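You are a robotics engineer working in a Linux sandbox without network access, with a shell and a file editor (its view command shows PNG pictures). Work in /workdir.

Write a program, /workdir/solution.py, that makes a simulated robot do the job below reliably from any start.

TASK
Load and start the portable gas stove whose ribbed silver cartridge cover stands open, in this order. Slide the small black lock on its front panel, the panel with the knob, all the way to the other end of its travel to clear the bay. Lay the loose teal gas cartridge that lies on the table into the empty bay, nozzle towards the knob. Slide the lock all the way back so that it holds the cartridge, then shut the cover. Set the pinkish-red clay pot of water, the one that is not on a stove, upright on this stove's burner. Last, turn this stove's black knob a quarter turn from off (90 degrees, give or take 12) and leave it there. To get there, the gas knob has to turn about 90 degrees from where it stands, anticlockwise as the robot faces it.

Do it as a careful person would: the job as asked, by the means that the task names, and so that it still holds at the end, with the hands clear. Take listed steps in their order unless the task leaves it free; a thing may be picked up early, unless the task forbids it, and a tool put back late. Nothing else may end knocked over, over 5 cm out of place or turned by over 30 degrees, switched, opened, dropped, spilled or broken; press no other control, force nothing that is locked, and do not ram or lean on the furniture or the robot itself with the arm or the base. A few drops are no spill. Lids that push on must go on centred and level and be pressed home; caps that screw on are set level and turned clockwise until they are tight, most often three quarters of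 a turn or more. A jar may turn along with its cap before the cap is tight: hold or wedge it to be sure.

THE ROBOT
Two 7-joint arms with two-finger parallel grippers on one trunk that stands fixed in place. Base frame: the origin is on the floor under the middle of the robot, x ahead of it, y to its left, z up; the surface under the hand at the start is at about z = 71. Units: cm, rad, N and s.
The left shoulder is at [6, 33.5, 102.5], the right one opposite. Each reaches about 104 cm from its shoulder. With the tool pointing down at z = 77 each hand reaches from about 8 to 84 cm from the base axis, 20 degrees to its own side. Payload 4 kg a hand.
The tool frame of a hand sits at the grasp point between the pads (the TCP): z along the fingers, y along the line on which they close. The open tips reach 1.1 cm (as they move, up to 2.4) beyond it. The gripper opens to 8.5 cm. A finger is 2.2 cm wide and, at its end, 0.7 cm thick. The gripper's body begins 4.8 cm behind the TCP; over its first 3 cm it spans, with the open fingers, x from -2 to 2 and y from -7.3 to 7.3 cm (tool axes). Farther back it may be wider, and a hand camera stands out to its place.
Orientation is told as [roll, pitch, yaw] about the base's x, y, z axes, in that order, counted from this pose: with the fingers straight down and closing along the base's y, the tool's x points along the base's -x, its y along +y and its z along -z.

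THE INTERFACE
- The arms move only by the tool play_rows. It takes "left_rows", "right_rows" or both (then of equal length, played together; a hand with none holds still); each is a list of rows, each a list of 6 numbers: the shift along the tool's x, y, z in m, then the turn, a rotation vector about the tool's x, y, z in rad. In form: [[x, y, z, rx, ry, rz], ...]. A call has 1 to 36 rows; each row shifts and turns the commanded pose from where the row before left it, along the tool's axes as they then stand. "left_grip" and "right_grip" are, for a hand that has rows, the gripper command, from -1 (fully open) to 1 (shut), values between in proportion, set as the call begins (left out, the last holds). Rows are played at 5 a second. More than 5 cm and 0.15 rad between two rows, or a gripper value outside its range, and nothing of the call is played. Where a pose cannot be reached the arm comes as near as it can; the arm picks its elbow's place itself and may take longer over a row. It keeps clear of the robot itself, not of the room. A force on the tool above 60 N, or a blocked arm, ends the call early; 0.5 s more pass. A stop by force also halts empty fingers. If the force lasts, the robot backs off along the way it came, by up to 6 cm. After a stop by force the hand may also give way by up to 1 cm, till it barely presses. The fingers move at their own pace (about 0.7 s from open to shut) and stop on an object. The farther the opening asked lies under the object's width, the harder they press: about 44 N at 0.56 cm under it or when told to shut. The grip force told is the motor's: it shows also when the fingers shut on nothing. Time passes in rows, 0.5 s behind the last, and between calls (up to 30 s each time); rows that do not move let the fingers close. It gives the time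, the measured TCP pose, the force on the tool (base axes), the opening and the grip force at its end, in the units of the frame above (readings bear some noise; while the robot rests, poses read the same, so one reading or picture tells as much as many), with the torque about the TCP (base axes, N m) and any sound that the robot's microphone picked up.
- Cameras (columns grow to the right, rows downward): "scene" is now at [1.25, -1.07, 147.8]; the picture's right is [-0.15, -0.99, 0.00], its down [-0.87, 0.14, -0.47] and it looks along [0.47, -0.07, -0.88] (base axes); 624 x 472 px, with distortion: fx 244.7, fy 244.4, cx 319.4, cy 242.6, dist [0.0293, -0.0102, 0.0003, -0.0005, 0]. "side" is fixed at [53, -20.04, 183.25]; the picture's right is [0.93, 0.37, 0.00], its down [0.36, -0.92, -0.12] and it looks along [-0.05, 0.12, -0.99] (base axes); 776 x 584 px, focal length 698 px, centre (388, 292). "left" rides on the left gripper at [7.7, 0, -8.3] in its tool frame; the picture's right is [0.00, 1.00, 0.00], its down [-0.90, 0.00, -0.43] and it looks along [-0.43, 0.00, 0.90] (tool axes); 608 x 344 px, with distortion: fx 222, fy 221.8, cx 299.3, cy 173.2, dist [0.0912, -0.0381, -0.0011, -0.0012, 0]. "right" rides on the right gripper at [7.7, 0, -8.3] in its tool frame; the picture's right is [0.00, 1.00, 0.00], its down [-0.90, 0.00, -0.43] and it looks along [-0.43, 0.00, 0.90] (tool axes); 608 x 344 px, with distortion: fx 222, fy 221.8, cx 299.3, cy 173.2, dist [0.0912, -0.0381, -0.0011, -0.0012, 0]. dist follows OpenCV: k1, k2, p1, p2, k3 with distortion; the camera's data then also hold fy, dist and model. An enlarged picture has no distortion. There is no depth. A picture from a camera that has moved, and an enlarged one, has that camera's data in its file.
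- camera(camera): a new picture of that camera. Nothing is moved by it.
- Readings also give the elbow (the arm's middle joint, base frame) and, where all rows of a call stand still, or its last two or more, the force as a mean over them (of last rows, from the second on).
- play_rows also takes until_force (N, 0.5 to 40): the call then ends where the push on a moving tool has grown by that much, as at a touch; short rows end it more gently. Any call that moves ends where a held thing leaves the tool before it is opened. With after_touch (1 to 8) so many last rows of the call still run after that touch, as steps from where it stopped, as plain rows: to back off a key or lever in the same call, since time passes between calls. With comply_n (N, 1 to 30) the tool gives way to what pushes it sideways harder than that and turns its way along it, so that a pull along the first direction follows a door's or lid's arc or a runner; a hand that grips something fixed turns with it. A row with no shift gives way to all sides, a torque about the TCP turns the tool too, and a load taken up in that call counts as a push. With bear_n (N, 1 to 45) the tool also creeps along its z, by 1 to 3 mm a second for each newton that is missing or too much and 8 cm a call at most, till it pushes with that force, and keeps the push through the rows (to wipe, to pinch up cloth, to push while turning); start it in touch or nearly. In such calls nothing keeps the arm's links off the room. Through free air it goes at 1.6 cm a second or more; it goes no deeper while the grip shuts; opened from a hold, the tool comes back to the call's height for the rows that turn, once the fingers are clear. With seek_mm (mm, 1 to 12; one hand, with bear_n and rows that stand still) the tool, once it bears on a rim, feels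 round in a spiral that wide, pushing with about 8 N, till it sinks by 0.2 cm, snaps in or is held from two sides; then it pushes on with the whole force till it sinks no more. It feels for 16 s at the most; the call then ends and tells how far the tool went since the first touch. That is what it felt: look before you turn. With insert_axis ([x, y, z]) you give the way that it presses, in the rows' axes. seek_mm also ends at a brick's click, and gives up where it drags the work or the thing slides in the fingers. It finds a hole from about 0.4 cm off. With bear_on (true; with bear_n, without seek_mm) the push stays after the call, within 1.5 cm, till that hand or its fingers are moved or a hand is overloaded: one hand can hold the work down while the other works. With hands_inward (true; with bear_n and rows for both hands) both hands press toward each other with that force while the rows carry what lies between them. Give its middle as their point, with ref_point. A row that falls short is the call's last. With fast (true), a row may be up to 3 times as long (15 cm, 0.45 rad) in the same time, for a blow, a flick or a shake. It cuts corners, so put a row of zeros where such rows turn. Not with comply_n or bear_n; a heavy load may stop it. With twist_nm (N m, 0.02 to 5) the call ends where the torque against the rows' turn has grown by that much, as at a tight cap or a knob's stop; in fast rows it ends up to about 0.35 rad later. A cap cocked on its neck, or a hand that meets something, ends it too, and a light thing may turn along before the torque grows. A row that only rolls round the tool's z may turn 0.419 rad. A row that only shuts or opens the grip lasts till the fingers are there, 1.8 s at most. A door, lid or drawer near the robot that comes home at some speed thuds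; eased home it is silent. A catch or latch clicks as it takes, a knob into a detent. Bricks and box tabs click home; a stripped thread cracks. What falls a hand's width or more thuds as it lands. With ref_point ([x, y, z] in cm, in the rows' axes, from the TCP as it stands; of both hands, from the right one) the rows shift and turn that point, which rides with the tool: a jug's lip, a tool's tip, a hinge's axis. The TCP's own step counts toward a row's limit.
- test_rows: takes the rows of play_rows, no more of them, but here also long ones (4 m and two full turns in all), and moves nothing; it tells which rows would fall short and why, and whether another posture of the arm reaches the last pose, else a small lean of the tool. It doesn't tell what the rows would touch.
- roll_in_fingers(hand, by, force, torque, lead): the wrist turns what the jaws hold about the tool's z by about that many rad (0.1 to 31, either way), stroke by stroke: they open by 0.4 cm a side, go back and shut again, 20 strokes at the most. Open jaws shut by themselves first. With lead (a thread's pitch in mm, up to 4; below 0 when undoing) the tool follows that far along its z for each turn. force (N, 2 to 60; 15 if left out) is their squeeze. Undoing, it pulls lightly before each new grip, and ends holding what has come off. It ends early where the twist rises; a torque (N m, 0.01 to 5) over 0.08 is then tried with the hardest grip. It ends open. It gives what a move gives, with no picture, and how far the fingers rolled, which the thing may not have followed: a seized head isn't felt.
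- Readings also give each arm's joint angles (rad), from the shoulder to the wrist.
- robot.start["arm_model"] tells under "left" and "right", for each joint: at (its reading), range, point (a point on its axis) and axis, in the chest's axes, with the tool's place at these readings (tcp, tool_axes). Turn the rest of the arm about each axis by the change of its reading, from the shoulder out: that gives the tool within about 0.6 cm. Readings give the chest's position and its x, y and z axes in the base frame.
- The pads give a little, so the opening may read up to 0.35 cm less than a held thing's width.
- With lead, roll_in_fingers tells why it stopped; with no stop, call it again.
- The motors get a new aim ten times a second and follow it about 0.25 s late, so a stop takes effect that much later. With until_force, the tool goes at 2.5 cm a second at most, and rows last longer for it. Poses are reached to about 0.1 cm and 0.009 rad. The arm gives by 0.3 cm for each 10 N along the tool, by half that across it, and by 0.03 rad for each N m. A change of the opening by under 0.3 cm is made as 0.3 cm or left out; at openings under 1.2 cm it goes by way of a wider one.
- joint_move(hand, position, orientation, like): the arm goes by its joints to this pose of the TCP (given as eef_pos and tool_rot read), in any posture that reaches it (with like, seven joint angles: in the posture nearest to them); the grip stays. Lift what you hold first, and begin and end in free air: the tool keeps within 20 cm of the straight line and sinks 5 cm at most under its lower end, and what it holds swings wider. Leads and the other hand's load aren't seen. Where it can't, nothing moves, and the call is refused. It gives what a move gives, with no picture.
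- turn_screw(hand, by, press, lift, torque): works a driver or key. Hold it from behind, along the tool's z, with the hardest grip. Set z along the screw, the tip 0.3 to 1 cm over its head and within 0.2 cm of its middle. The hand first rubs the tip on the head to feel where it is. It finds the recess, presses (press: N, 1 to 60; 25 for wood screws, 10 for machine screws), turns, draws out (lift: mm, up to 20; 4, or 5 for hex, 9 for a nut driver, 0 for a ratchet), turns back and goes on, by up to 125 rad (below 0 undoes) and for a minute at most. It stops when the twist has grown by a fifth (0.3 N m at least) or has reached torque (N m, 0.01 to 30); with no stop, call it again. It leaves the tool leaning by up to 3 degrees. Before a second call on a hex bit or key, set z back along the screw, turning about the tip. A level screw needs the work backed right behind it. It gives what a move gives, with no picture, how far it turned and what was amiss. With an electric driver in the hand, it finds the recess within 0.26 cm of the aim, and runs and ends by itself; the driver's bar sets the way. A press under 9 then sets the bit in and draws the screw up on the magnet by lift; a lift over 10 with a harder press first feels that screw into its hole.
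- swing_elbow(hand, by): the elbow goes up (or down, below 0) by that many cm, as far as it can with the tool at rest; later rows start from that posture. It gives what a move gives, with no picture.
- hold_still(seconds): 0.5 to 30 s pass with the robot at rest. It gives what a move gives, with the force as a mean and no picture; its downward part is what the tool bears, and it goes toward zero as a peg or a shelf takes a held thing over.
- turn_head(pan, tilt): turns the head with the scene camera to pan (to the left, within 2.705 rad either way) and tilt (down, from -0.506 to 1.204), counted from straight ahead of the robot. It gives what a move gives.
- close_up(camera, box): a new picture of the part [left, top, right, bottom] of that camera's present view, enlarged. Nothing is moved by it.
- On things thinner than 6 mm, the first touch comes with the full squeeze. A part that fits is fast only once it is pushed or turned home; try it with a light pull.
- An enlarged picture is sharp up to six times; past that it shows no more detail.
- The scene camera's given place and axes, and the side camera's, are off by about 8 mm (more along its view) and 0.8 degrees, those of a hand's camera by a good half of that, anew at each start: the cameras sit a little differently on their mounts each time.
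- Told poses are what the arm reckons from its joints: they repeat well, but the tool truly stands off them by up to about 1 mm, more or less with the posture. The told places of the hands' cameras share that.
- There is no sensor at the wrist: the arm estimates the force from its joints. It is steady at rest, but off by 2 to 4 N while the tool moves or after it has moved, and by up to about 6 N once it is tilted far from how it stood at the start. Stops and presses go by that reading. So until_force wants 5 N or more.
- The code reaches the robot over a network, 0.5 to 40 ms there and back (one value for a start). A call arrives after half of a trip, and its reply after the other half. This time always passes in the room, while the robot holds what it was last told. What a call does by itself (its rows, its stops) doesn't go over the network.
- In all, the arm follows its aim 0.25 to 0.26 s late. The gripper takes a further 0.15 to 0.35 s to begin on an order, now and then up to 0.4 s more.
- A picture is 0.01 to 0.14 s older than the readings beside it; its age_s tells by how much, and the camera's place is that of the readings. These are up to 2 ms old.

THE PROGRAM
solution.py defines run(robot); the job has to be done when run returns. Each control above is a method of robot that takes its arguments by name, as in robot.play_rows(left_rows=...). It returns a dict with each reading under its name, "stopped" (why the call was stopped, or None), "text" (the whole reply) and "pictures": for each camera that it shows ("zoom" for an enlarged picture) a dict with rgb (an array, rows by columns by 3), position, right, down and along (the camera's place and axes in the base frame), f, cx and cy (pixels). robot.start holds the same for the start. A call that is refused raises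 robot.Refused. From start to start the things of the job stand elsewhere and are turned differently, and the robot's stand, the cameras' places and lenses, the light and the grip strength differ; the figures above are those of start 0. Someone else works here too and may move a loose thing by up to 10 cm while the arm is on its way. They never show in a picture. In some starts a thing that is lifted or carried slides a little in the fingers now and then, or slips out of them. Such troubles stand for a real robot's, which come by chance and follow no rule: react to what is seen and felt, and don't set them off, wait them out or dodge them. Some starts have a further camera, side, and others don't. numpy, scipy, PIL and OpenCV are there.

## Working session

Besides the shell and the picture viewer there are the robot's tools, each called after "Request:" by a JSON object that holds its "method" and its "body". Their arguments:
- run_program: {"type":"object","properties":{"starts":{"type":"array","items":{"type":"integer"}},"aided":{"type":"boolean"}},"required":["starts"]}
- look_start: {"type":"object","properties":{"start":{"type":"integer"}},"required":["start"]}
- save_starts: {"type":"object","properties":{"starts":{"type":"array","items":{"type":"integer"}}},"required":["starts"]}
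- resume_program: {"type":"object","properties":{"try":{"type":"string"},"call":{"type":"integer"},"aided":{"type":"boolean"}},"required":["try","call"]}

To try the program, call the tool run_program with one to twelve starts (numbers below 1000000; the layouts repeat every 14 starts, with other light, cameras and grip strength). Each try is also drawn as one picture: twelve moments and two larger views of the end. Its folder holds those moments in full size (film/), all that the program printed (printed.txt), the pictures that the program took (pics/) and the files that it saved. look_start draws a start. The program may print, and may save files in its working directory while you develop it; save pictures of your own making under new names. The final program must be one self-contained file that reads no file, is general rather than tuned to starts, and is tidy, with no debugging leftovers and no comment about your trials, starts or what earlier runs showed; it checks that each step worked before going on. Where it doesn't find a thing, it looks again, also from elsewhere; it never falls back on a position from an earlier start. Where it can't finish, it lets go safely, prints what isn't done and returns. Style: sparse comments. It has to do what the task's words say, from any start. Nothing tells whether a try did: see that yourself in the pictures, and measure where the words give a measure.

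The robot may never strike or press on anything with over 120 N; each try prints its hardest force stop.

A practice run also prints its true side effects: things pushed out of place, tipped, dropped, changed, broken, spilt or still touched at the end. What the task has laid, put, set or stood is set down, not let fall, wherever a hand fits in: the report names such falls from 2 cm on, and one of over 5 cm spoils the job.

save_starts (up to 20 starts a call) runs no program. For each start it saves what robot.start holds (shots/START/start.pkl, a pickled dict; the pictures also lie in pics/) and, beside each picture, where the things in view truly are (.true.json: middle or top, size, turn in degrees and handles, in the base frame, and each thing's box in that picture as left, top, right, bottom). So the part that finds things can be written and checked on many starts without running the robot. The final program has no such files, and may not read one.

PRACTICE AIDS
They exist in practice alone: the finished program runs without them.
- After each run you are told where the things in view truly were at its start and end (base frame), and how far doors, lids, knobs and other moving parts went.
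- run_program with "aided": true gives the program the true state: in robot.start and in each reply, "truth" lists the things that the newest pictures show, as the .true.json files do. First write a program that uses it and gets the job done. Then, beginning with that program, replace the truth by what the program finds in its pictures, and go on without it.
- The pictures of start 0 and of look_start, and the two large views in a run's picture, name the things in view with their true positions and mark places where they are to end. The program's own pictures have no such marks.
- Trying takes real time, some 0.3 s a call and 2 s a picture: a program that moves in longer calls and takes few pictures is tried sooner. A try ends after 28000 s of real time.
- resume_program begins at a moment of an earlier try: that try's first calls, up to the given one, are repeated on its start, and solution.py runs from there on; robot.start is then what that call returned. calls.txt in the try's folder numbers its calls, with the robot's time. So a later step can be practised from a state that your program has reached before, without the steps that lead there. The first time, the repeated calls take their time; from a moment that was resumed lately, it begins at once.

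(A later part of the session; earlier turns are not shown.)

Request:
{"method": "run_program", "body": {"starts": [613,614,615,616,617,618,619,620,621,622,623,624], "aided": false}}

```text
start 613: the program ran to its end; ended at 255 s after 154 calls; force stops 0; side effects: none; picture: runs/068_start613/film.png
truly, at the start (base frame, cm): cartridge lock middle [43.9, 6.1, 78.2], slid to 4.2 (shut 0.0, open 4.2); gas cartridge middle [52.8, -17.0, 74.2], turned -90.0 degrees; first stove cartridge bay top [51.1, 4.2, 72.9], turned -86.0 degrees; cartridge cover middle [51.8, -4.2, 77.3], turned to 100.0 degrees (shut 0.0, open 100.0); clay pot middle [90.4, -13.7, 74.5], turned -80.0 degrees; first stove burner top [48.7, 21.2, 80.9], turned -86.0 degrees; gas knob middle [36.0, 2.9, 76.1], turned to 0.0 degrees (shut 0.0, open 100.0); wind guard middle [48.7, 21.2, 80.9], turned -86.0 degrees; gas stove middle [49.0, 16.4, 76.0], turned -86.0 degrees; folded hand towel middle [46.1, 43.1, 72.2], its own corners [[36.7, 48.3, 71.3], [36.6, 47.5, 71.9], [35.7, 46.6, 72.4], [37.3, 48.3, 73.0]], 27% lying open; wooden pestle middle [48.1, 67.2, 85.1], turned -100.0 degrees
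truly, at the end (base frame, cm): cartridge lock middle [43.9, 6.1, 78.2], slid to 4.2 (shut 0.0, open 4.2); gas cartridge middle [51.5, 4.2, 76.2], turned -86.0 degrees; first stove cartridge bay top [51.1, 4.2, 72.9], turned -86.0 degrees; cartridge cover middle [51.2, 2.7, 78.9], turned to -0.0 degrees (shut 0.0, open 100.0); clay pot middle [48.8, 21.3, 84.4], turned -155.0 degrees; first stove burner top [48.7, 21.2, 80.9], turned -86.0 degrees; gas knob middle [35.9, 2.9, 76.1], turned to 90.2 degrees (shut 0.0, open 100.0); wooden pestle middle [48.1, 67.2, 85.1], turned -100.0 degrees; folded hand towel middle [46.1, 43.1, 72.2], its own corners [[36.7, 48.3, 71.3], [36.6, 47.5, 71.9], [35.7, 46.6, 72.4], [37.3, 48.3, 73.0]], 27% lying open; wind guard middle [48.7, 21.2, 80.9], turned -86.0 degrees; wooden mortar middle [46.7, 70.4, 79.4], turned -50.0 degrees
truly, parts that move: cartridge lock slides from 0 (shut) to 42 (open) mm: 42 at the start, -0 to 42 on the way, 42 at the end; cartridge cover turns from 0 (shut) to 100 (open) degrees: 100 at the start, -0 to 100 on the way, -0 at the end; gas knob turns from 0 (shut) to 100 (open) degrees: 0 at the start, 0 to 90.2 on the way, 90.2 at the end
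Done.

start 614: the program ran to its end; ended at 255 s after 154 calls; force stops 0; side effects: none; picture: runs/068_start614/film.png
truly, at the start (base frame, cm): cartridge lock middle [43.9, 6.1, 78.2], slid to 4.2 (shut 0.0, open 4.2); gas cartridge middle [52.8, -17.0, 74.2], turned -90.0 degrees; first stove cartridge bay top [51.1, 4.2, 72.9], turned -86.0 degrees; cartridge cover middle [51.8, -4.2, 77.3], turned to 100.0 degrees (shut 0.0, open 100.0); clay pot middle [84.0, -25.3, 74.5], turned -117.0 degrees; first stove burner top [48.7, 21.2, 80.9], turned -86.0 degrees; gas knob middle [36.0, 2.9, 76.1], turned to 0.0 degrees (shut 0.0, open 100.0); wind guard middle [48.7, 21.2, 80.9], turned -86.0 degrees; gas stove middle [49.0, 16.4, 76.0], turned -86.0 degrees; folded hand towel middle [46.1, 43.1, 72.2], its own corners [[36.7, 48.3, 71.3], [36.6, 47.5, 71.9], [35.7, 46.6, 72.4], [37.3, 48.3, 73.0]], 27% lying open
truly, at the end (base frame, cm): cartridge lock middle [43.9, 6.1, 78.2], slid to 4.2 (shut 0.0, open 4.2); gas cartridge middle [51.4, 3.8, 76.2], turned -86.0 degrees; first stove cartridge bay top [51.1, 4.2, 72.9], turned -86.0 degrees; cartridge cover middle [51.2, 2.7, 78.9], turned to -0.0 degrees (shut 0.0, open 100.0); clay pot middle [48.5, 21.4, 84.4], turned -164.0 degrees; first stove burner top [48.7, 21.2, 80.9], turned -86.0 degrees; gas knob middle [36.0, 2.9, 76.1], turned to 93.1 degrees (shut 0.0, open 100.0); wooden pestle middle [48.1, 67.2, 85.1], turned -100.0 degrees; folded hand towel middle [46.1, 43.1, 72.2], its own corners [[36.7, 48.3, 71.3], [36.6, 47.5, 71.9], [35.7, 46.6, 72.4], [37.3, 48.3, 73.0]], 27% lying open; wind guard middle [48.7, 21.2, 80.9], turned -86.0 degrees; wooden mortar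 middle [46.7, 70.4, 79.4], turned -50.0 degrees
truly, parts that move: cartridge lock slides from 0 (shut) to 42 (open) mm: 42 at the start, -0 to 42 on the way, 42 at the end; cartridge cover turns from 0 (shut) to 100 (open) degrees: 100 at the start, -0 to 100 on the way, -0 at the end; gas knob turns from 0 (shut) to 100 (open) degrees: 0 at the start, 0 to 93.1 on the way, 93.1 at the end
Done.

start 615: the program ran to its end; ended at 249 s after 156 calls; force stops 0; side effects: none; picture: runs/068_start615/film.png
truly, at the start (base frame, cm): cartridge lock middle [48.9, 6.1, 78.2], slid to 4.2 (shut 0.0, open 4.2); gas cartridge middle [57.8, -17.0, 74.2], turned -90.0 degrees; first stove cartridge bay top [56.1, 4.2, 72.9], turned -86.0 degrees; cartridge cover middle [56.8, -4.2, 77.3], turned to 100.0 degrees (shut 0.0, open 100.0); clay pot middle [84.8, -17.1, 74.5], turned 8.0 degrees; first stove burner top [53.7, 21.2, 80.9], turned -86.0 degrees; gas knob middle [41.0, 2.9, 76.1], turned to 0.0 degrees (shut 0.0, open 100.0); wind guard middle [53.7, 21.2, 80.9], turned -86.0 degrees; gas stove middle [54.0, 16.4, 76.0], turned -86.0 degrees; folded hand towel middle [51.1, 43.1, 72.2], its own corners [[41.7, 48.3, 71.3], [41.6, 47.5, 71.9], [40.7, 46.6, 72.4], [42.3, 48.3, 73.0]], 27% lying open; wooden pestle middle [53.1, 67.2, 85.1], turned -100.0 degrees
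truly, at the end (base frame, cm): cartridge lock middle [48.9, 6.1, 78.2], slid to 4.2 (shut 0.0, open 4.2); gas cartridge middle [56.1, 4.3, 76.2], turned -85.0 degrees; first stove cartridge bay top [56.1, 4.2, 72.9], turned -86.0 degrees; cartridge cover middle [56.2, 2.7, 78.9], turned to -0.0 degrees (shut 0.0, open 100.0); clay pot middle [54.4, 21.2, 84.4], turned -26.0 degrees; first stove burner top [53.7, 21.2, 80.9], turned -86.0 degrees; gas knob middle [41.0, 2.9, 76.1], turned to 90.7 degrees (shut 0.0, open 100.0); wooden pestle middle [53.1, 67.2, 85.1], turned -100.0 degrees; folded hand towel middle [51.1, 43.1, 72.2], its own corners [[41.7, 48.3, 71.3], [41.6, 47.5, 71.9], [40.7, 46.6, 72.4], [42.3, 48.3, 73.0]], 27% lying open; wind guard middle [53.7, 21.2, 80.9], turned -86.0 degrees; wooden mortar middle [51.7, 70.4, 79.4], turned -50.0 degrees
truly, parts that move: cartridge lock slides from 0 (shut) to 42 (open) mm: 42 at the start, -0 to 42 on the way, 42 at the end; cartridge cover turns from 0 (shut) to 100 (open) degrees: 100 at the start, -0 to 100 on the way, -0 at the end; gas knob turns from 0 (shut) to 100 (open) degrees: 0 at the start, 0 to 90.7 on the way, 90.7 at the end
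Done.

start 616: the program ran to its end; ended at 274 s after 171 calls; force stops 0; side effects: none; picture: runs/068_start616/film.png
truly, at the start (base frame, cm): cartridge lock middle [43.9, 6.1, 78.2], slid to 4.2 (shut 0.0, open 4.2); gas cartridge middle [52.8, -17.0, 74.2], turned -90.0 degrees; first stove cartridge bay top [51.1, 4.2, 72.9], turned -86.0 degrees; cartridge cover middle [51.8, -4.2, 77.3], turned to 100.0 degrees (shut 0.0, open 100.0); clay pot middle [81.6, -16.5, 74.5], turned -175.0 degrees; first stove burner top [48.7, 21.2, 80.9], turned -86.0 degrees; gas knob middle [36.0, 2.9, 76.1], turned to 0.0 degrees (shut 0.0, open 100.0); wind guard middle [48.7, 21.2, 80.9], turned -86.0 degrees; gas stove middle [49.0, 16.4, 76.0], turned -86.0 degrees; folded hand towel middle [46.1, 43.1, 72.2], its own corners [[36.7, 48.3, 71.3], [36.6, 47.5, 71.9], [35.7, 46.6, 72.4], [37.3, 48.3, 73.0]], 27% lying open; wooden pestle middle [48.1, 67.2, 85.1], turned -100.0 degrees
truly, at the end (base frame, cm): cartridge lock middle [43.9, 6.1, 78.2], slid to 4.2 (shut 0.0, open 4.2); gas cartridge middle [51.0, 4.7, 76.1], turned -86.0 degrees; first stove cartridge bay top [51.1, 4.2, 72.9], turned -86.0 degrees; cartridge cover middle [51.2, 2.7, 78.9], turned to -0.0 degrees (shut 0.0, open 100.0); clay pot middle [48.6, 21.4, 84.4], turned 147.0 degrees; first stove burner top [48.7, 21.2, 80.9], turned -86.0 degrees; gas knob middle [36.0, 2.9, 76.1], turned to 90.0 degrees (shut 0.0, open 100.0); wooden pestle middle [48.1, 67.2, 85.1], turned -100.0 degrees; folded hand towel middle [46.1, 43.1, 72.2], its own corners [[36.7, 48.3, 71.3], [36.6, 47.5, 71.9], [35.7, 46.6, 72.4], [37.3, 48.3, 73.0]], 27% lying open; wind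 guard middle [48.7, 21.2, 80.9], turned -86.0 degrees; wooden mortar middle [46.7, 70.4, 79.4], turned -50.0 degrees
truly, parts that move: cartridge lock slides from 0 (shut) to 42 (open) mm: 42 at the start, -0 to 42 on the way, 42 at the end; cartridge cover turns from 0 (shut) to 100 (open) degrees: 100 at the start, -0 to 100 on the way, -0 at the end; gas knob turns from 0 (shut) to 100 (open) degrees: 0 at the start, 0 to 90 on the way, 90 at the end
Done.

start 617: the program ran to its end; ended at 31 s after 37 calls; force stops 0; side effects: none; picture: runs/068_start617/film.png
truly, at the start (base frame, cm): cartridge lock middle [38.9, 11.1, 78.2], slid to 4.2 (shut 0.0, open 4.2); gas cartridge middle [47.8, -12.0, 74.2], turned -90.0 degrees; first stove cartridge bay top [46.1, 9.2, 72.9], turned -86.0 degrees; cartridge cover middle [46.8, 0.8, 77.3], turned to 100.0 degrees (shut 0.0, open 100.0); clay pot middle [84.1, -15.3, 74.5], turned 48.0 degrees; first stove burner top [43.7, 26.2, 80.9], turned -86.0 degrees; gas knob middle [31.0, 7.9, 76.1], turned to 0.0 degrees (shut 0.0, open 100.0); wind guard middle [43.7, 26.2, 80.9], turned -86.0 degrees; gas stove middle [44.0, 21.4, 76.0], turned -86.0 degrees; folded hand towel middle [41.1, 48.1, 72.2], its own corners [[31.7, 53.3, 71.3], [31.6, 52.5, 71.9], [30.7, 51.6, 72.4], [32.3, 53.3, 73.0]], 27% lying open; wooden pestle middle [43.1, 72.2, 85.1], turned -100.0 degrees
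truly, at the end (base frame, cm): cartridge lock middle [38.9, 11.1, 78.2], slid to 4.2 (shut 0.0, open 4.2); gas cartridge middle [47.8, -12.0, 74.2], turned -90.0 degrees; first stove cartridge bay top [46.1, 9.2, 72.9], turned -86.0 degrees; cartridge cover middle [46.8, 0.8, 77.3], turned to 100.0 degrees (shut 0.0, open 100.0); clay pot middle [84.1, -15.3, 74.5], turned 48.0 degrees; first stove burner top [43.7, 26.2, 80.9], turned -86.0 degrees; gas knob middle [31.0, 7.9, 76.1], turned to 0.0 degrees (shut 0.0, open 100.0); wind guard middle [43.7, 26.2, 80.9], turned -86.0 degrees; folded hand towel middle [41.1, 48.1, 72.2], its own corners [[31.7, 53.3, 71.3], [31.6, 52.5, 71.9], [30.7, 51.6, 72.4], [32.3, 53.3, 73.0]], 27% lying open; gas stove middle [44.0, 21.4, 76.0], turned -86.0 degrees; wooden pestle middle [43.1, 72.2, 85.1], turned -100.0 degrees
truly, parts that move: cartridge lock slides from 0 (shut) to 42 (open) mm: 42 at the start, 42 to 42 on the way, 42 at the end; cartridge cover turns from 0 (shut) to 100 (open) degrees: 100 at the start, 100 to 100 on the way, 100 at the end; gas knob turns from 0 (shut) to 100 (open) degrees: 0 at the start, 0 to 0 on the way, 0 at the end
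Stopped: it found no way there; nothing moved. Not done: find the stove, slide the lock clear, lay the cartridge in the bay, slide the lock back, shut the cover, set the pot on the burner, turn the knob.

start 618: the program ran to its end; ended at 258 s after 155 calls; force stops 0; side effects: none; picture: runs/068_start618/film.png
truly, at the start (base frame, cm): cartridge lock middle [38.9, 6.1, 78.2], slid to 4.2 (shut 0.0, open 4.2); gas cartridge middle [47.8, -17.0, 74.2], turned -90.0 degrees; first stove cartridge bay top [46.1, 4.2, 72.9], turned -86.0 degrees; cartridge cover middle [46.8, -4.2, 77.3], turned to 100.0 degrees (shut 0.0, open 100.0); clay pot middle [82.1, -16.6, 74.5], turned -143.0 degrees; first stove burner top [43.7, 21.2, 80.9], turned -86.0 degrees; gas knob middle [31.0, 2.9, 76.1], turned to 0.0 degrees (shut 0.0, open 100.0); wind guard middle [43.7, 21.2, 80.9], turned -86.0 degrees; gas stove middle [44.0, 16.4, 76.0], turned -86.0 degrees; folded hand towel middle [41.1, 43.1, 72.2], its own corners [[31.7, 48.3, 71.3], [31.6, 47.5, 71.9], [30.7, 46.6, 72.4], [32.3, 48.3, 73.0]], 27% lying open
truly, at the end (base frame, cm): cartridge lock middle [38.9, 6.1, 78.2], slid to 4.2 (shut 0.0, open 4.2); gas cartridge middle [46.7, 4.6, 76.2], turned -86.0 degrees; first stove cartridge bay top [46.1, 4.2, 72.9], turned -86.0 degrees; cartridge cover middle [46.2, 2.7, 78.9], turned to -0.0 degrees (shut 0.0, open 100.0); clay pot middle [43.8, 21.1, 84.4], turned -177.0 degrees; first stove burner top [43.7, 21.2, 80.9], turned -86.0 degrees; gas knob middle [31.0, 2.9, 76.1], turned to 90.6 degrees (shut 0.0, open 100.0); wooden pestle middle [43.1, 67.2, 85.1], turned -100.0 degrees; folded hand towel middle [41.1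, 43.1, 72.2], its own corners [[31.7, 48.3, 71.3], [31.6, 47.5, 71.9], [30.7, 46.6, 72.4], [32.3, 48.3, 73.0]], 27% lying open; wind guard middle [43.7, 21.2, 80.9], turned -86.0 degrees; wooden mortar middle [41.7, 70.4, 79.4], turned -50.0 degrees
truly, parts that move: cartridge lock slides from 0 (shut) to 42 (open) mm: 42 at the start, -0 to 42 on the way, 42 at the end; cartridge cover turns from 0 (shut) to 100 (open) degrees: 100 at the start, -0 to 100 on the way, -0 at the end; gas knob turns from 0 (shut) to 100 (open) degrees: 0 at the start, 0 to 90.6 on the way, 90.6 at the end
Done.

start 619: the program ran to its end; ended at 254 s after 154 calls; force stops 0; side effects: none; picture: runs/068_start619/film.png
truly, at the start (base frame, cm): cartridge lock middle [38.9, 11.1, 78.2], slid to 4.2 (shut 0.0, open 4.2); gas cartridge middle [47.8, -12.0, 74.2], turned -90.0 degrees; first stove cartridge bay top [46.1, 9.2, 72.9], turned -86.0 degrees; cartridge cover middle [46.8, 0.8, 77.3], turned to 100.0 degrees (shut 0.0, open 100.0); clay pot middle [80.1, -14.2, 74.5], turned -83.0 degrees; first stove burner top [43.7, 26.2, 80.9], turned -86.0 degrees; gas knob middle [31.0, 7.9, 76.1], turned to 0.0 degrees (shut 0.0, open 100.0); wind guard middle [43.7, 26.2, 80.9], turned -86.0 degrees; gas stove middle [44.0, 21.4, 76.0], turned -86.0 degrees; folded hand towel middle [41.1, 48.1, 72.2], its own corners [[31.7, 53.3, 71.3], [31.6, 52.5, 71.9], [30.7, 51.6, 72.4], [32.3, 53.3, 73.0]], 27% lying open
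truly, at the end (base frame, cm): cartridge lock middle [38.9, 11.1, 78.2], slid to 4.2 (shut 0.0, open 4.2); gas cartridge middle [46.5, 9.5, 76.2], turned -86.0 degrees; first stove cartridge bay top [46.1, 9.2, 72.9], turned -86.0 degrees; cartridge cover middle [46.2, 7.7, 78.9], turned to -0.0 degrees (shut 0.0, open 100.0); clay pot middle [43.7, 26.2, 84.4], turned -155.0 degrees; first stove burner top [43.7, 26.2, 80.9], turned -86.0 degrees; gas knob middle [31.0, 7.9, 76.1], turned to 91.5 degrees (shut 0.0, open 100.0); wind guard middle [43.7, 26.2, 80.9], turned -86.0 degrees; wooden pestle middle [43.1, 72.2, 85.1], turned -100.0 degrees; folded hand towel middle [41.1, 48.1, 72.2], its own corners [[31.7, 53.3, 71.3], [31.6, 52.5, 71.9], [30.7, 51.6, 72.4], [32.3, 53.3, 73.0]], 27% lying open; gas stove middle [44.0, 21.4, 76.0], turned -86.0 degrees
truly, parts that move: cartridge lock slides from 0 (shut) to 42 (open) mm: 42 at the start, -0 to 42 on the way, 42 at the end; cartridge cover turns from 0 (shut) to 100 (open) degrees: 100 at the start, -0 to 100 on the way, -0 at the end; gas knob turns from 0 (shut) to 100 (open) degrees: 0 at the start, 0 to 91.5 on the way, 91.5 at the end
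Done.

start 620: the program ran to its end; ended at 266 s after 159 calls; force stops 0; side effects: none; picture: runs/068_start620/film.png
truly, at the start (base frame, cm): cartridge lock middle [43.9, 6.1, 78.2], slid to 4.2 (shut 0.0, open 4.2); gas cartridge middle [52.9, -17.0, 74.2], turned -90.0 degrees; first stove cartridge bay top [51.1, 4.2, 72.9], turned -85.0 degrees; cartridge cover middle [51.8, -4.2, 77.3], turned to 100.0 degrees (shut 0.0, open 100.0); clay pot middle [90.9, -0.3, 74.5], turned -78.0 degrees; first stove burner top [48.7, 21.2, 80.9], turned -85.0 degrees; gas knob middle [36.0, 2.9, 76.1], turned to 0.0 degrees (shut 0.0, open 100.0); wind guard middle [48.7, 21.2, 80.9], turned -85.0 degrees; gas stove middle [49.0, 16.4, 76.0], turned -85.0 degrees; folded hand towel middle [46.1, 43.1, 72.2], its own corners [[36.7, 48.3, 71.3], [36.6, 47.5, 71.9], [35.7, 46.6, 72.4], [37.3, 48.4, 73.0]], 27% lying open
truly, at the end (base frame, cm): cartridge lock middle [43.9, 6.1, 78.2], slid to 4.2 (shut 0.0, open 4.2); gas cartridge middle [51.1, 4.6, 76.2], turned -86.0 degrees; first stove cartridge bay top [51.1, 4.2, 72.9], turned -85.0 degrees; cartridge cover middle [51.2, 2.8, 78.9], turned to -0.0 degrees (shut 0.0, open 100.0); clay pot middle [48.7, 21.3, 84.4], turned -57.0 degrees; first stove burner top [48.7, 21.2, 80.9], turned -85.0 degrees; gas knob middle [36.0, 2.9, 76.1], turned to 90.8 degrees (shut 0.0, open 100.0); wooden pestle middle [48.1, 67.2, 85.1], turned -100.0 degrees; folded hand towel middle [46.1, 43.1, 72.2], its own corners [[36.7, 48.3, 71.3], [36.6, 47.5, 71.9], [35.7, 46.6, 72.4], [37.3, 48.4, 73.0]], 27% lying open; wind guard middle [48.7, 21.2, 80.9], turned -85.0 degrees; wooden mortar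 middle [46.7, 70.4, 79.4], turned -50.0 degrees
truly, parts that move: cartridge lock slides from 0 (shut) to 42 (open) mm: 42 at the start, -0 to 42 on the way, 42 at the end; cartridge cover turns from 0 (shut) to 100 (open) degrees: 100 at the start, -0 to 100 on the way, -0 at the end; gas knob turns from 0 (shut) to 100 (open) degrees: 0 at the start, 0 to 90.8 on the way, 90.8 at the end
Done.

start 621: the program ran to its end; ended at 266 s after 160 calls; force stops 0; side effects: none; picture: runs/068_start621/film.png
truly, at the start (base frame, cm): cartridge lock middle [43.9, 1.1, 78.2], slid to 4.2 (shut 0.0, open 4.2); gas cartridge middle [52.8, -22.0, 74.2], turned -90.0 degrees; first stove cartridge bay top [51.1, -0.8, 72.9], turned -86.0 degrees; cartridge cover middle [51.8, -9.2, 77.3], turned to 100.0 degrees (shut 0.0, open 100.0); clay pot middle [89.8, -7.0, 74.5], turned -174.0 degrees; first stove burner top [48.7, 16.2, 80.9], turned -86.0 degrees; gas knob middle [36.0, -2.1, 76.1], turned to 0.0 degrees (shut 0.0, open 100.0); wind guard middle [48.7, 16.2, 80.9], turned -86.0 degrees; gas stove middle [49.0, 11.4, 76.0], turned -86.0 degrees; folded hand towel middle [46.1, 38.1, 72.2], its own corners [[36.7, 43.3, 71.3], [36.6, 42.5, 71.9], [35.7, 41.6, 72.4], [37.3, 43.3, 73.0]], 27% lying open
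truly, at the end (base frame, cm): cartridge lock middle [43.9, 1.1, 78.2], slid to 4.2 (shut 0.0, open 4.2); gas cartridge middle [51.4, -0.4, 76.2], turned -86.0 degrees; first stove cartridge bay top [51.1, -0.8, 72.9], turned -86.0 degrees; cartridge cover middle [51.2, -2.3, 78.9], turned to -0.0 degrees (shut 0.0, open 100.0); clay pot middle [48.8, 16.1, 84.4], turned 154.0 degrees; first stove burner top [48.7, 16.2, 80.9], turned -86.0 degrees; gas knob middle [36.0, -2.1, 76.1], turned to 89.0 degrees (shut 0.0, open 100.0); wooden pestle middle [48.1, 62.2, 85.1], turned -100.0 degrees; wooden mortar middle [46.7, 65.4, 79.4], turned -50.0 degrees; folded hand towel middle [46.1, 38.1, 72.2], its own corners [[36.7, 43.3, 71.3], [36.6, 42.5, 71.9], [35.7, 41.6, 72.4], [37.3, 43.3, 73.0]], 27% lying open; chopping board middle [48.1, 62.5, 72.9], turned -90.0 degrees; wind guard middle [48.7, 16.2, 80.9], turned -86.0 degrees
truly, parts that move: cartridge lock slides from 0 (shut) to 42 (open) mm: 42 at the start, -0 to 42 on the way, 42 at the end; cartridge cover turns from 0 (shut) to 100 (open) degrees: 100 at the start, -0 to 100 on the way, -0 at the end; gas knob turns from 0 (shut) to 100 (open) degrees: 0 at the start, 0 to 89.1 on the way, 89 at the end
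Done.

start 622: the program ran to its end; ended at 33 s after 43 calls; force stops 0; side effects: none; picture: runs/068_start622/film.png
truly, at the start (base frame, cm): cartridge lock middle [43.9, 11.1, 78.2], slid to 4.2 (shut 0.0, open 4.2); gas cartridge middle [52.9, -12.0, 74.2], turned -90.0 degrees; first stove cartridge bay top [51.1, 9.2, 72.9], turned -85.0 degrees; cartridge cover middle [51.8, 0.8, 77.3], turned to 100.0 degrees (shut 0.0, open 100.0); clay pot middle [88.4, -17.5, 74.5], turned -151.0 degrees; first stove burner top [48.7, 26.2, 80.9], turned -85.0 degrees; gas knob middle [36.0, 7.9, 76.1], turned to 0.0 degrees (shut 0.0, open 100.0); wind guard middle [48.7, 26.2, 80.9], turned -85.0 degrees; gas stove middle [49.0, 21.4, 76.0], turned -85.0 degrees; folded hand towel middle [46.1, 48.1, 72.2], its own corners [[36.7, 53.3, 71.3], [36.6, 52.5, 71.9], [35.7, 51.6, 72.4], [37.3, 53.4, 73.0]], 27% lying open; wooden pestle middle [48.1, 72.2, 85.1], turned -100.0 degrees
truly, at the end (base frame, cm): cartridge lock middle [43.9, 11.1, 78.2], slid to 4.2 (shut 0.0, open 4.2); gas cartridge middle [52.9, -12.0, 74.2], turned -90.0 degrees; first stove cartridge bay top [51.1, 9.2, 72.9], turned -85.0 degrees; cartridge cover middle [51.8, 0.8, 77.3], turned to 100.0 degrees (shut 0.0, open 100.0); clay pot middle [88.4, -17.5, 74.5], turned -151.0 degrees; first stove burner top [48.7, 26.2, 80.9], turned -85.0 degrees; gas knob middle [36.0, 7.9, 76.1], turned to 0.0 degrees (shut 0.0, open 100.0); wind guard middle [48.7, 26.2, 80.9], turned -85.0 degrees; folded hand towel middle [46.1, 48.1, 72.2], its own corners [[36.7, 53.3, 71.3], [36.6, 52.5, 71.9], [35.7, 51.6, 72.4], [37.3, 53.4, 73.0]], 27% lying open; gas stove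 middle [49.0, 21.4, 76.0], turned -85.0 degrees; wooden pestle middle [48.1, 72.2, 85.1], turned -100.0 degrees
truly, parts that move: cartridge lock slides from 0 (shut) to 42 (open) mm: 42 at the start, 42 to 42 on the way, 42 at the end; cartridge cover turns from 0 (shut) to 100 (open) degrees: 100 at the start, 100 to 100 on the way, 100 at the end; gas knob turns from 0 (shut) to 100 (open) degrees: 0 at the start, 0 to 0 on the way, 0 at the end
Stopped: it found no way there; nothing moved. Not done: find the stove, slide the lock clear, lay the cartridge in the bay, slide the lock back, shut the cover, set the pot on the burner, turn the knob.

start 623: the program ran to its end; ended at 260 s after 155 calls; force stops 0; side effects: none; picture: runs/068_start623/film.png
truly, at the start (base frame, cm): cartridge lock middle [43.9, 6.1, 78.2], slid to 4.2 (shut 0.0, open 4.2); gas cartridge middle [52.8, -17.0, 74.2], turned -90.0 degrees; first stove cartridge bay top [51.1, 4.2, 72.9], turned -86.0 degrees; cartridge cover middle [51.8, -4.2, 77.3], turned to 100.0 degrees (shut 0.0, open 100.0); clay pot middle [91.0, -22.9, 74.5], turned -132.0 degrees; first stove burner top [48.7, 21.2, 80.9], turned -86.0 degrees; gas knob middle [36.0, 2.9, 76.1], turned to 0.0 degrees (shut 0.0, open 100.0); wind guard middle [48.7, 21.2, 80.9], turned -86.0 degrees; gas stove middle [49.0, 16.4, 76.0], turned -86.0 degrees; folded hand towel middle [46.1, 43.1, 72.2], its own corners [[36.7, 48.3, 71.3], [36.6, 47.5, 71.9], [35.7, 46.6, 72.4], [37.3, 48.3, 73.0]], 27% lying open
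truly, at the end (base frame, cm): cartridge lock middle [43.9, 6.1, 78.2], slid to 4.2 (shut 0.0, open 4.2); gas cartridge middle [51.4, 4.3, 76.2], turned -85.0 degrees; first stove cartridge bay top [51.1, 4.2, 72.9], turned -86.0 degrees; cartridge cover middle [51.2, 2.7, 78.9], turned to -0.0 degrees (shut 0.0, open 100.0); clay pot middle [49.1, 21.3, 84.4], turned -175.0 degrees; first stove burner top [48.7, 21.2, 80.9], turned -86.0 degrees; gas knob middle [36.0, 2.9, 76.1], turned to 92.1 degrees (shut 0.0, open 100.0); wooden pestle middle [48.1, 67.2, 85.1], turned -100.0 degrees; folded hand towel middle [46.1, 43.1, 72.2], its own corners [[36.7, 48.3, 71.3], [36.6, 47.5, 71.9], [35.7, 46.6, 72.4], [37.3, 48.3, 73.0]], 27% lying open; wind guard middle [48.7, 21.2, 80.9], turned -86.0 degrees; wooden mortar middle [46.7, 70.4, 79.4], turned -50.0 degrees
truly, parts that move: cartridge lock slides from 0 (shut) to 42 (open) mm: 42 at the start, -0 to 42 on the way, 42 at the end; cartridge cover turns from 0 (shut) to 100 (open) degrees: 100 at the start, -0 to 100 on the way, -0 at the end; gas knob turns from 0 (shut) to 100 (open) degrees: 0 at the start, 0 to 92.1 on the way, 92.1 at the end
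Done.

start 624: the program ran to its end; ended at 252 s after 155 calls; force stops 0; side effects: none; picture: runs/068_start624/film.png
truly, at the start (base frame, cm): cartridge lock middle [38.9, 1.1, 78.2], slid to 4.2 (shut 0.0, open 4.2); gas cartridge middle [47.8, -22.0, 74.2], turned -90.0 degrees; first stove cartridge bay top [46.1, -0.8, 72.9], turned -86.0 degrees; cartridge cover middle [46.8, -9.2, 77.3], turned to 100.0 degrees (shut 0.0, open 100.0); clay pot middle [78.1, -24.0, 74.5], turned 178.0 degrees; first stove burner top [43.7, 16.2, 80.9], turned -86.0 degrees; gas knob middle [31.0, -2.1, 76.1], turned to 0.0 degrees (shut 0.0, open 100.0); wind guard middle [43.7, 16.2, 80.9], turned -86.0 degrees; gas stove middle [44.0, 11.4, 76.0], turned -86.0 degrees; folded hand towel middle [41.1, 38.1, 72.2], its own corners [[31.7, 43.3, 71.3], [31.6, 42.5, 71.9], [30.7, 41.6, 72.4], [32.3, 43.3, 73.0]], 27% lying open
truly, at the end (base frame, cm): cartridge lock middle [38.9, 1.1, 78.2], slid to 4.2 (shut 0.0, open 4.2); gas cartridge middle [46.5, -0.4, 76.2], turned -86.0 degrees; first stove cartridge bay top [46.1, -0.8, 72.9], turned -86.0 degrees; cartridge cover middle [46.2, -2.3, 78.9], turned to -0.0 degrees (shut 0.0, open 100.0); clay pot middle [43.9, 16.2, 84.4], turned 129.0 degrees; first stove burner top [43.7, 16.2, 80.9], turned -86.0 degrees; gas knob middle [31.0, -2.1, 76.1], turned to 91.4 degrees (shut 0.0, open 100.0); wooden pestle middle [43.1, 62.2, 85.1], turned -100.0 degrees; wooden mortar middle [41.7, 65.4, 79.4], turned -50.0 degrees; folded hand towel middle [41.1, 38.1, 72.2], its own corners [[31.7, 43.3, 71.3], [31.6, 42.5, 71.9], [30.7, 41.6, 72.4], [32.3, 43.3, 73.0]], 27% lying open; chopping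 board middle [43.1, 62.5, 72.9], turned -90.0 degrees; wind guard middle [43.7, 16.2, 80.9], turned -86.0 degrees; non-slip mat middle [42.8, 61.3, 71.2], turned -90.0 degrees
truly, parts that move: cartridge lock slides from 0 (shut) to 42 (open) mm: 42 at the start, -0 to 42 on the way, 42 at the end; cartridge cover turns from 0 (shut) to 100 (open) degrees: 100 at the start, -0 to 100 on the way, -0 at the end; gas knob turns from 0 (shut) to 100 (open) degrees: 0 at the start, 0 to 91.4 on the way, 91.4 at the end
Done.
```

```bash
cd /workdir; for s in 617 622; do echo == $s; cat runs/068_start$s/calls.txt | tr '\n' ';'; echo; ls runs/068_start$s/pics | grep png | tr '\n' ' '; echo; done
python - <<'E'
from PIL import Image, ImageDraw
import glob
fs=[f for s in (617,622) for f in sorted(glob.glob(f'/workdir/runs/068_start{s}/pics/*.png')) if not f.split('/')[-1].startswith('000')]
W,H=400,280
im=Image.new('RGB',(W*4,H*((len(fs)+3)//4)))
for i,f in enumerate(fs):
    p=Image.open(f).convert('RGB'); p.thumbnail((W,H)); ImageDraw.Draw(p).text((4,4),f[-25:],fill=(255,255,0)); im.paste(p,(i%4*W,i//4*H))
im.save('/tmp/m.png'); print(len(fs))
E
```

```text
== 617
1 3.7 s play_rows;2 4.7 s turn_head;3 4.7 s test_rows;4 7.4 s play_rows;5 8.1 s play_rows;6 8.1 s camera;7 9.8 s play_rows;8 9.8 s camera;9 10.7 s camera;10 11.1 s test_rows;11 12.0 s play_rows;12 12.0 s test_rows;13 12.9 s play_rows;14 14.2 s turn_head;15 14.2 s camera;16 14.7 s test_rows;17 15.6 s play_rows;18 17.2 s turn_head;19 17.2 s camera;20 19.0 s turn_head;21 19.0 s camera;22 19.4 s test_rows;23 20.3 s play_rows;24 20.3 s test_rows;25 21.8 s play_rows;26 21.8 s camera;27 22.3 s test_rows;28 25.2 s play_rows;29 25.2 s camera;30 25.6 s test_rows;31 29.1 s play_rows;32 30.0 s play_rows;33 31.3 s play_rows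;
000_left.png 000_right.png 000_scene.png 000_side.png 007_right.png 009_right.png 010_scene.png 017_scene.png 022_scene.png 024_scene.png 030_right.png 034_right.png 
== 622
1 3.8 s play_rows;2 4.8 s turn_head;3 4.9 s test_rows;4 7.2 s play_rows;5 7.9 s play_rows;6 7.9 s camera;7 9.4 s play_rows;8 9.4 s camera;9 10.4 s camera;10 10.8 s test_rows;11 11.7 s play_rows;12 11.7 s test_rows;13 12.6 s play_rows;14 14.0 s turn_head;15 14.0 s camera;16 14.4 s test_rows;17 15.3 s play_rows;18 17.0 s turn_head;19 17.0 s camera;20 17.4 s test_rows;21 18.3 s play_rows;22 19.7 s turn_head;23 19.7 s camera;24 20.1 s test_rows;25 21.0 s play_rows;26 21.0 s test_rows;27 22.5 s play_rows;28 22.6 s camera;29 22.9 s test_rows;30 25.9 s play_rows;31 25.9 s camera;32 26.3 s test_rows;33 29.8 s play_rows;34 29.8 s test_rows;35 30.7 s play_rows;36 31.6 s play_rows;37 33.0 s play_rows;
000_left.png 000_right.png 000_scene.png 000_side.png 007_right.png 009_right.png 010_scene.png 017_scene.png 022_scene.png 027_scene.png 033_right.png 037_right.png 
16
```

View /tmp/m.png

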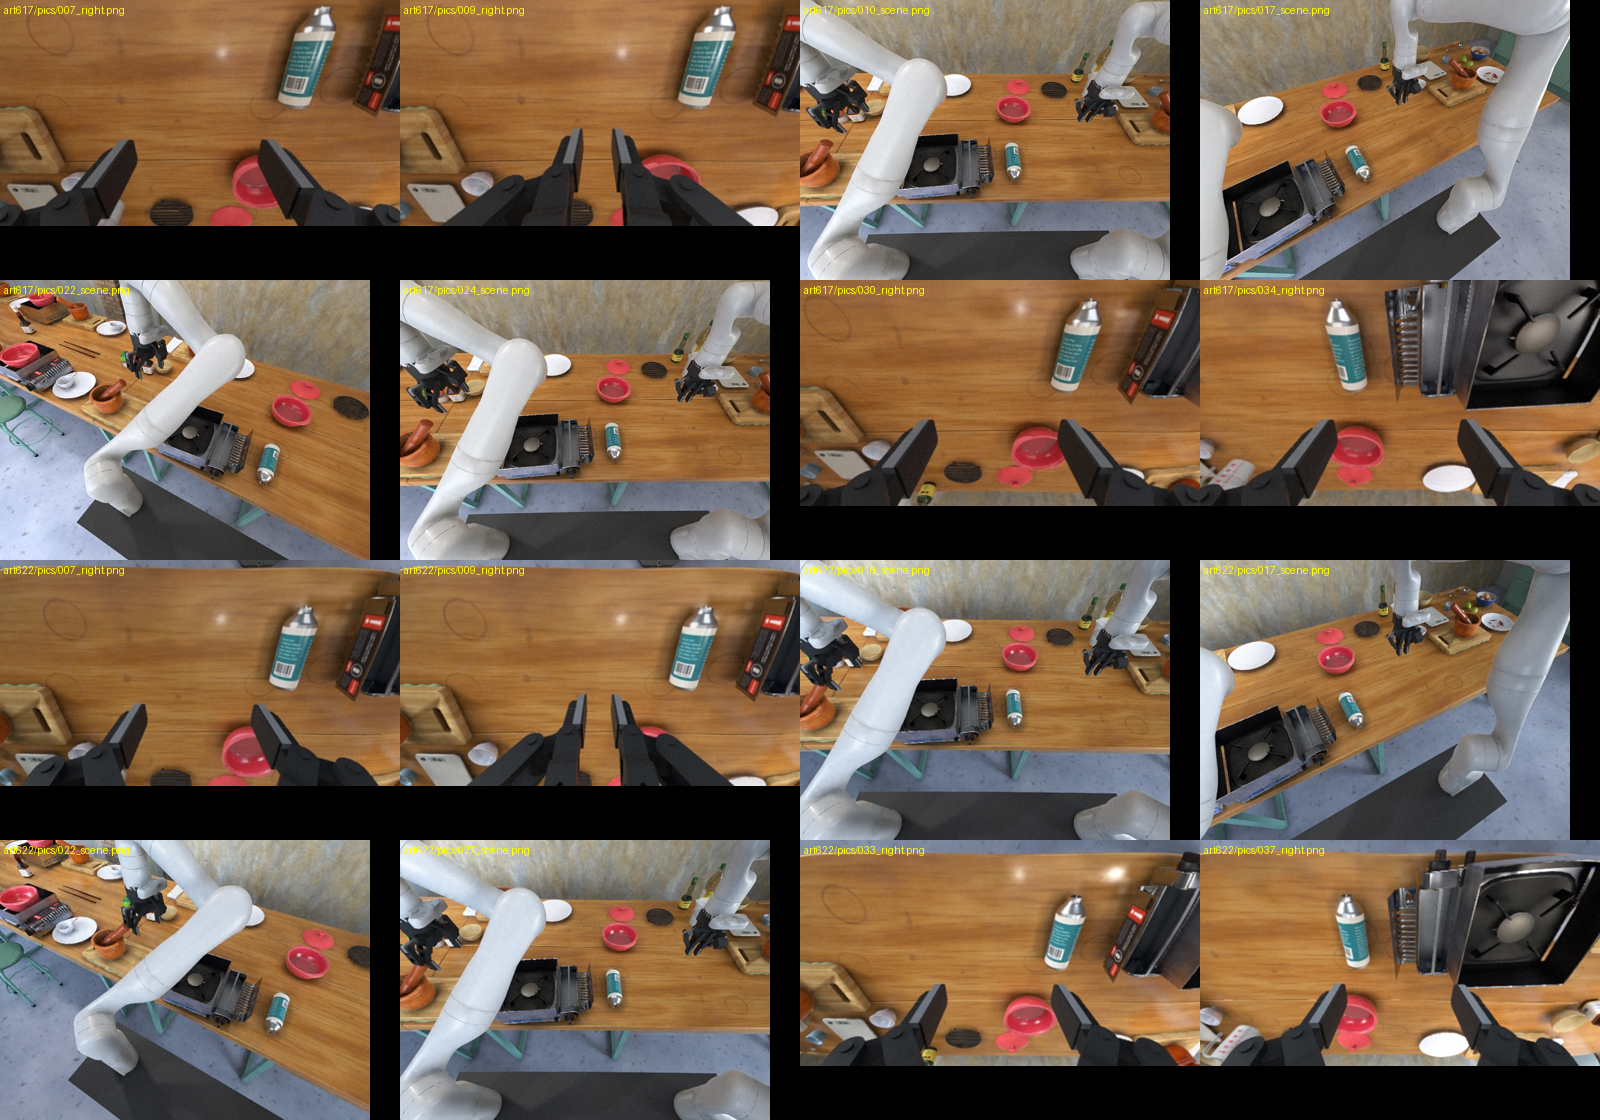

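Request:
{"method": "save_starts", "body": {"starts": [613,614,615,616,617,618,619,620,621,622,623,624,601,602,603,608]}}

```text
shots/613: start.pkl, pics/000_scene.true.json, pics/000_right.true.json, pics/000_left.true.json, pics/000_side.true.json
shots/614: start.pkl, pics/000_scene.true.json, pics/000_right.true.json, pics/000_left.true.json, pics/000_side.true.json
shots/615: start.pkl, pics/000_scene.true.json, pics/000_right.true.json, pics/000_left.true.json, pics/000_side.true.json
shots/616: start.pkl, pics/000_scene.true.json, pics/000_right.true.json, pics/000_left.true.json, pics/000_side.true.json
shots/617: start.pkl, pics/000_scene.true.json, pics/000_right.true.json, pics/000_left.true.json, pics/000_side.true.json
shots/618: start.pkl, pics/000_scene.true.json, pics/000_right.true.json, pics/000_left.true.json, pics/000_side.true.json
shots/619: start.pkl, pics/000_scene.true.json, pics/000_right.true.json, pics/000_left.true.json, pics/000_side.true.json
shots/620: start.pkl, pics/000_scene.true.json, pics/000_right.true.json, pics/000_left.true.json, pics/000_side.true.json
shots/621: start.pkl, pics/000_scene.true.json, pics/000_right.true.json, pics/000_left.true.json, pics/000_side.true.json
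shots/622: start.pkl, pics/000_scene.true.json, pics/000_right.true.json, pics/000_left.true.json, pics/000_side.true.json
shots/623: start.pkl, pics/000_scene.true.json, pics/000_right.true.json, pics/000_left.true.json, pics/000_side.true.json
shots/624: start.pkl, pics/000_scene.true.json, pics/000_right.true.json, pics/000_left.true.json, pics/000_side.true.json
shots/601: start.pkl, pics/000_scene.true.json, pics/000_right.true.json, pics/000_left.true.json, pics/000_side.true.json
shots/602: start.pkl, pics/000_scene.true.json, pics/000_right.true.json, pics/000_left.true.json, pics/000_side.true.json
shots/603: start.pkl, pics/000_scene.true.json, pics/000_right.true.json, pics/000_left.true.json, pics/000_side.true.json
shots/608: start.pkl, pics/000_scene.true.json, pics/000_right.true.json, pics/000_left.true.json, pics/000_side.true.json
```

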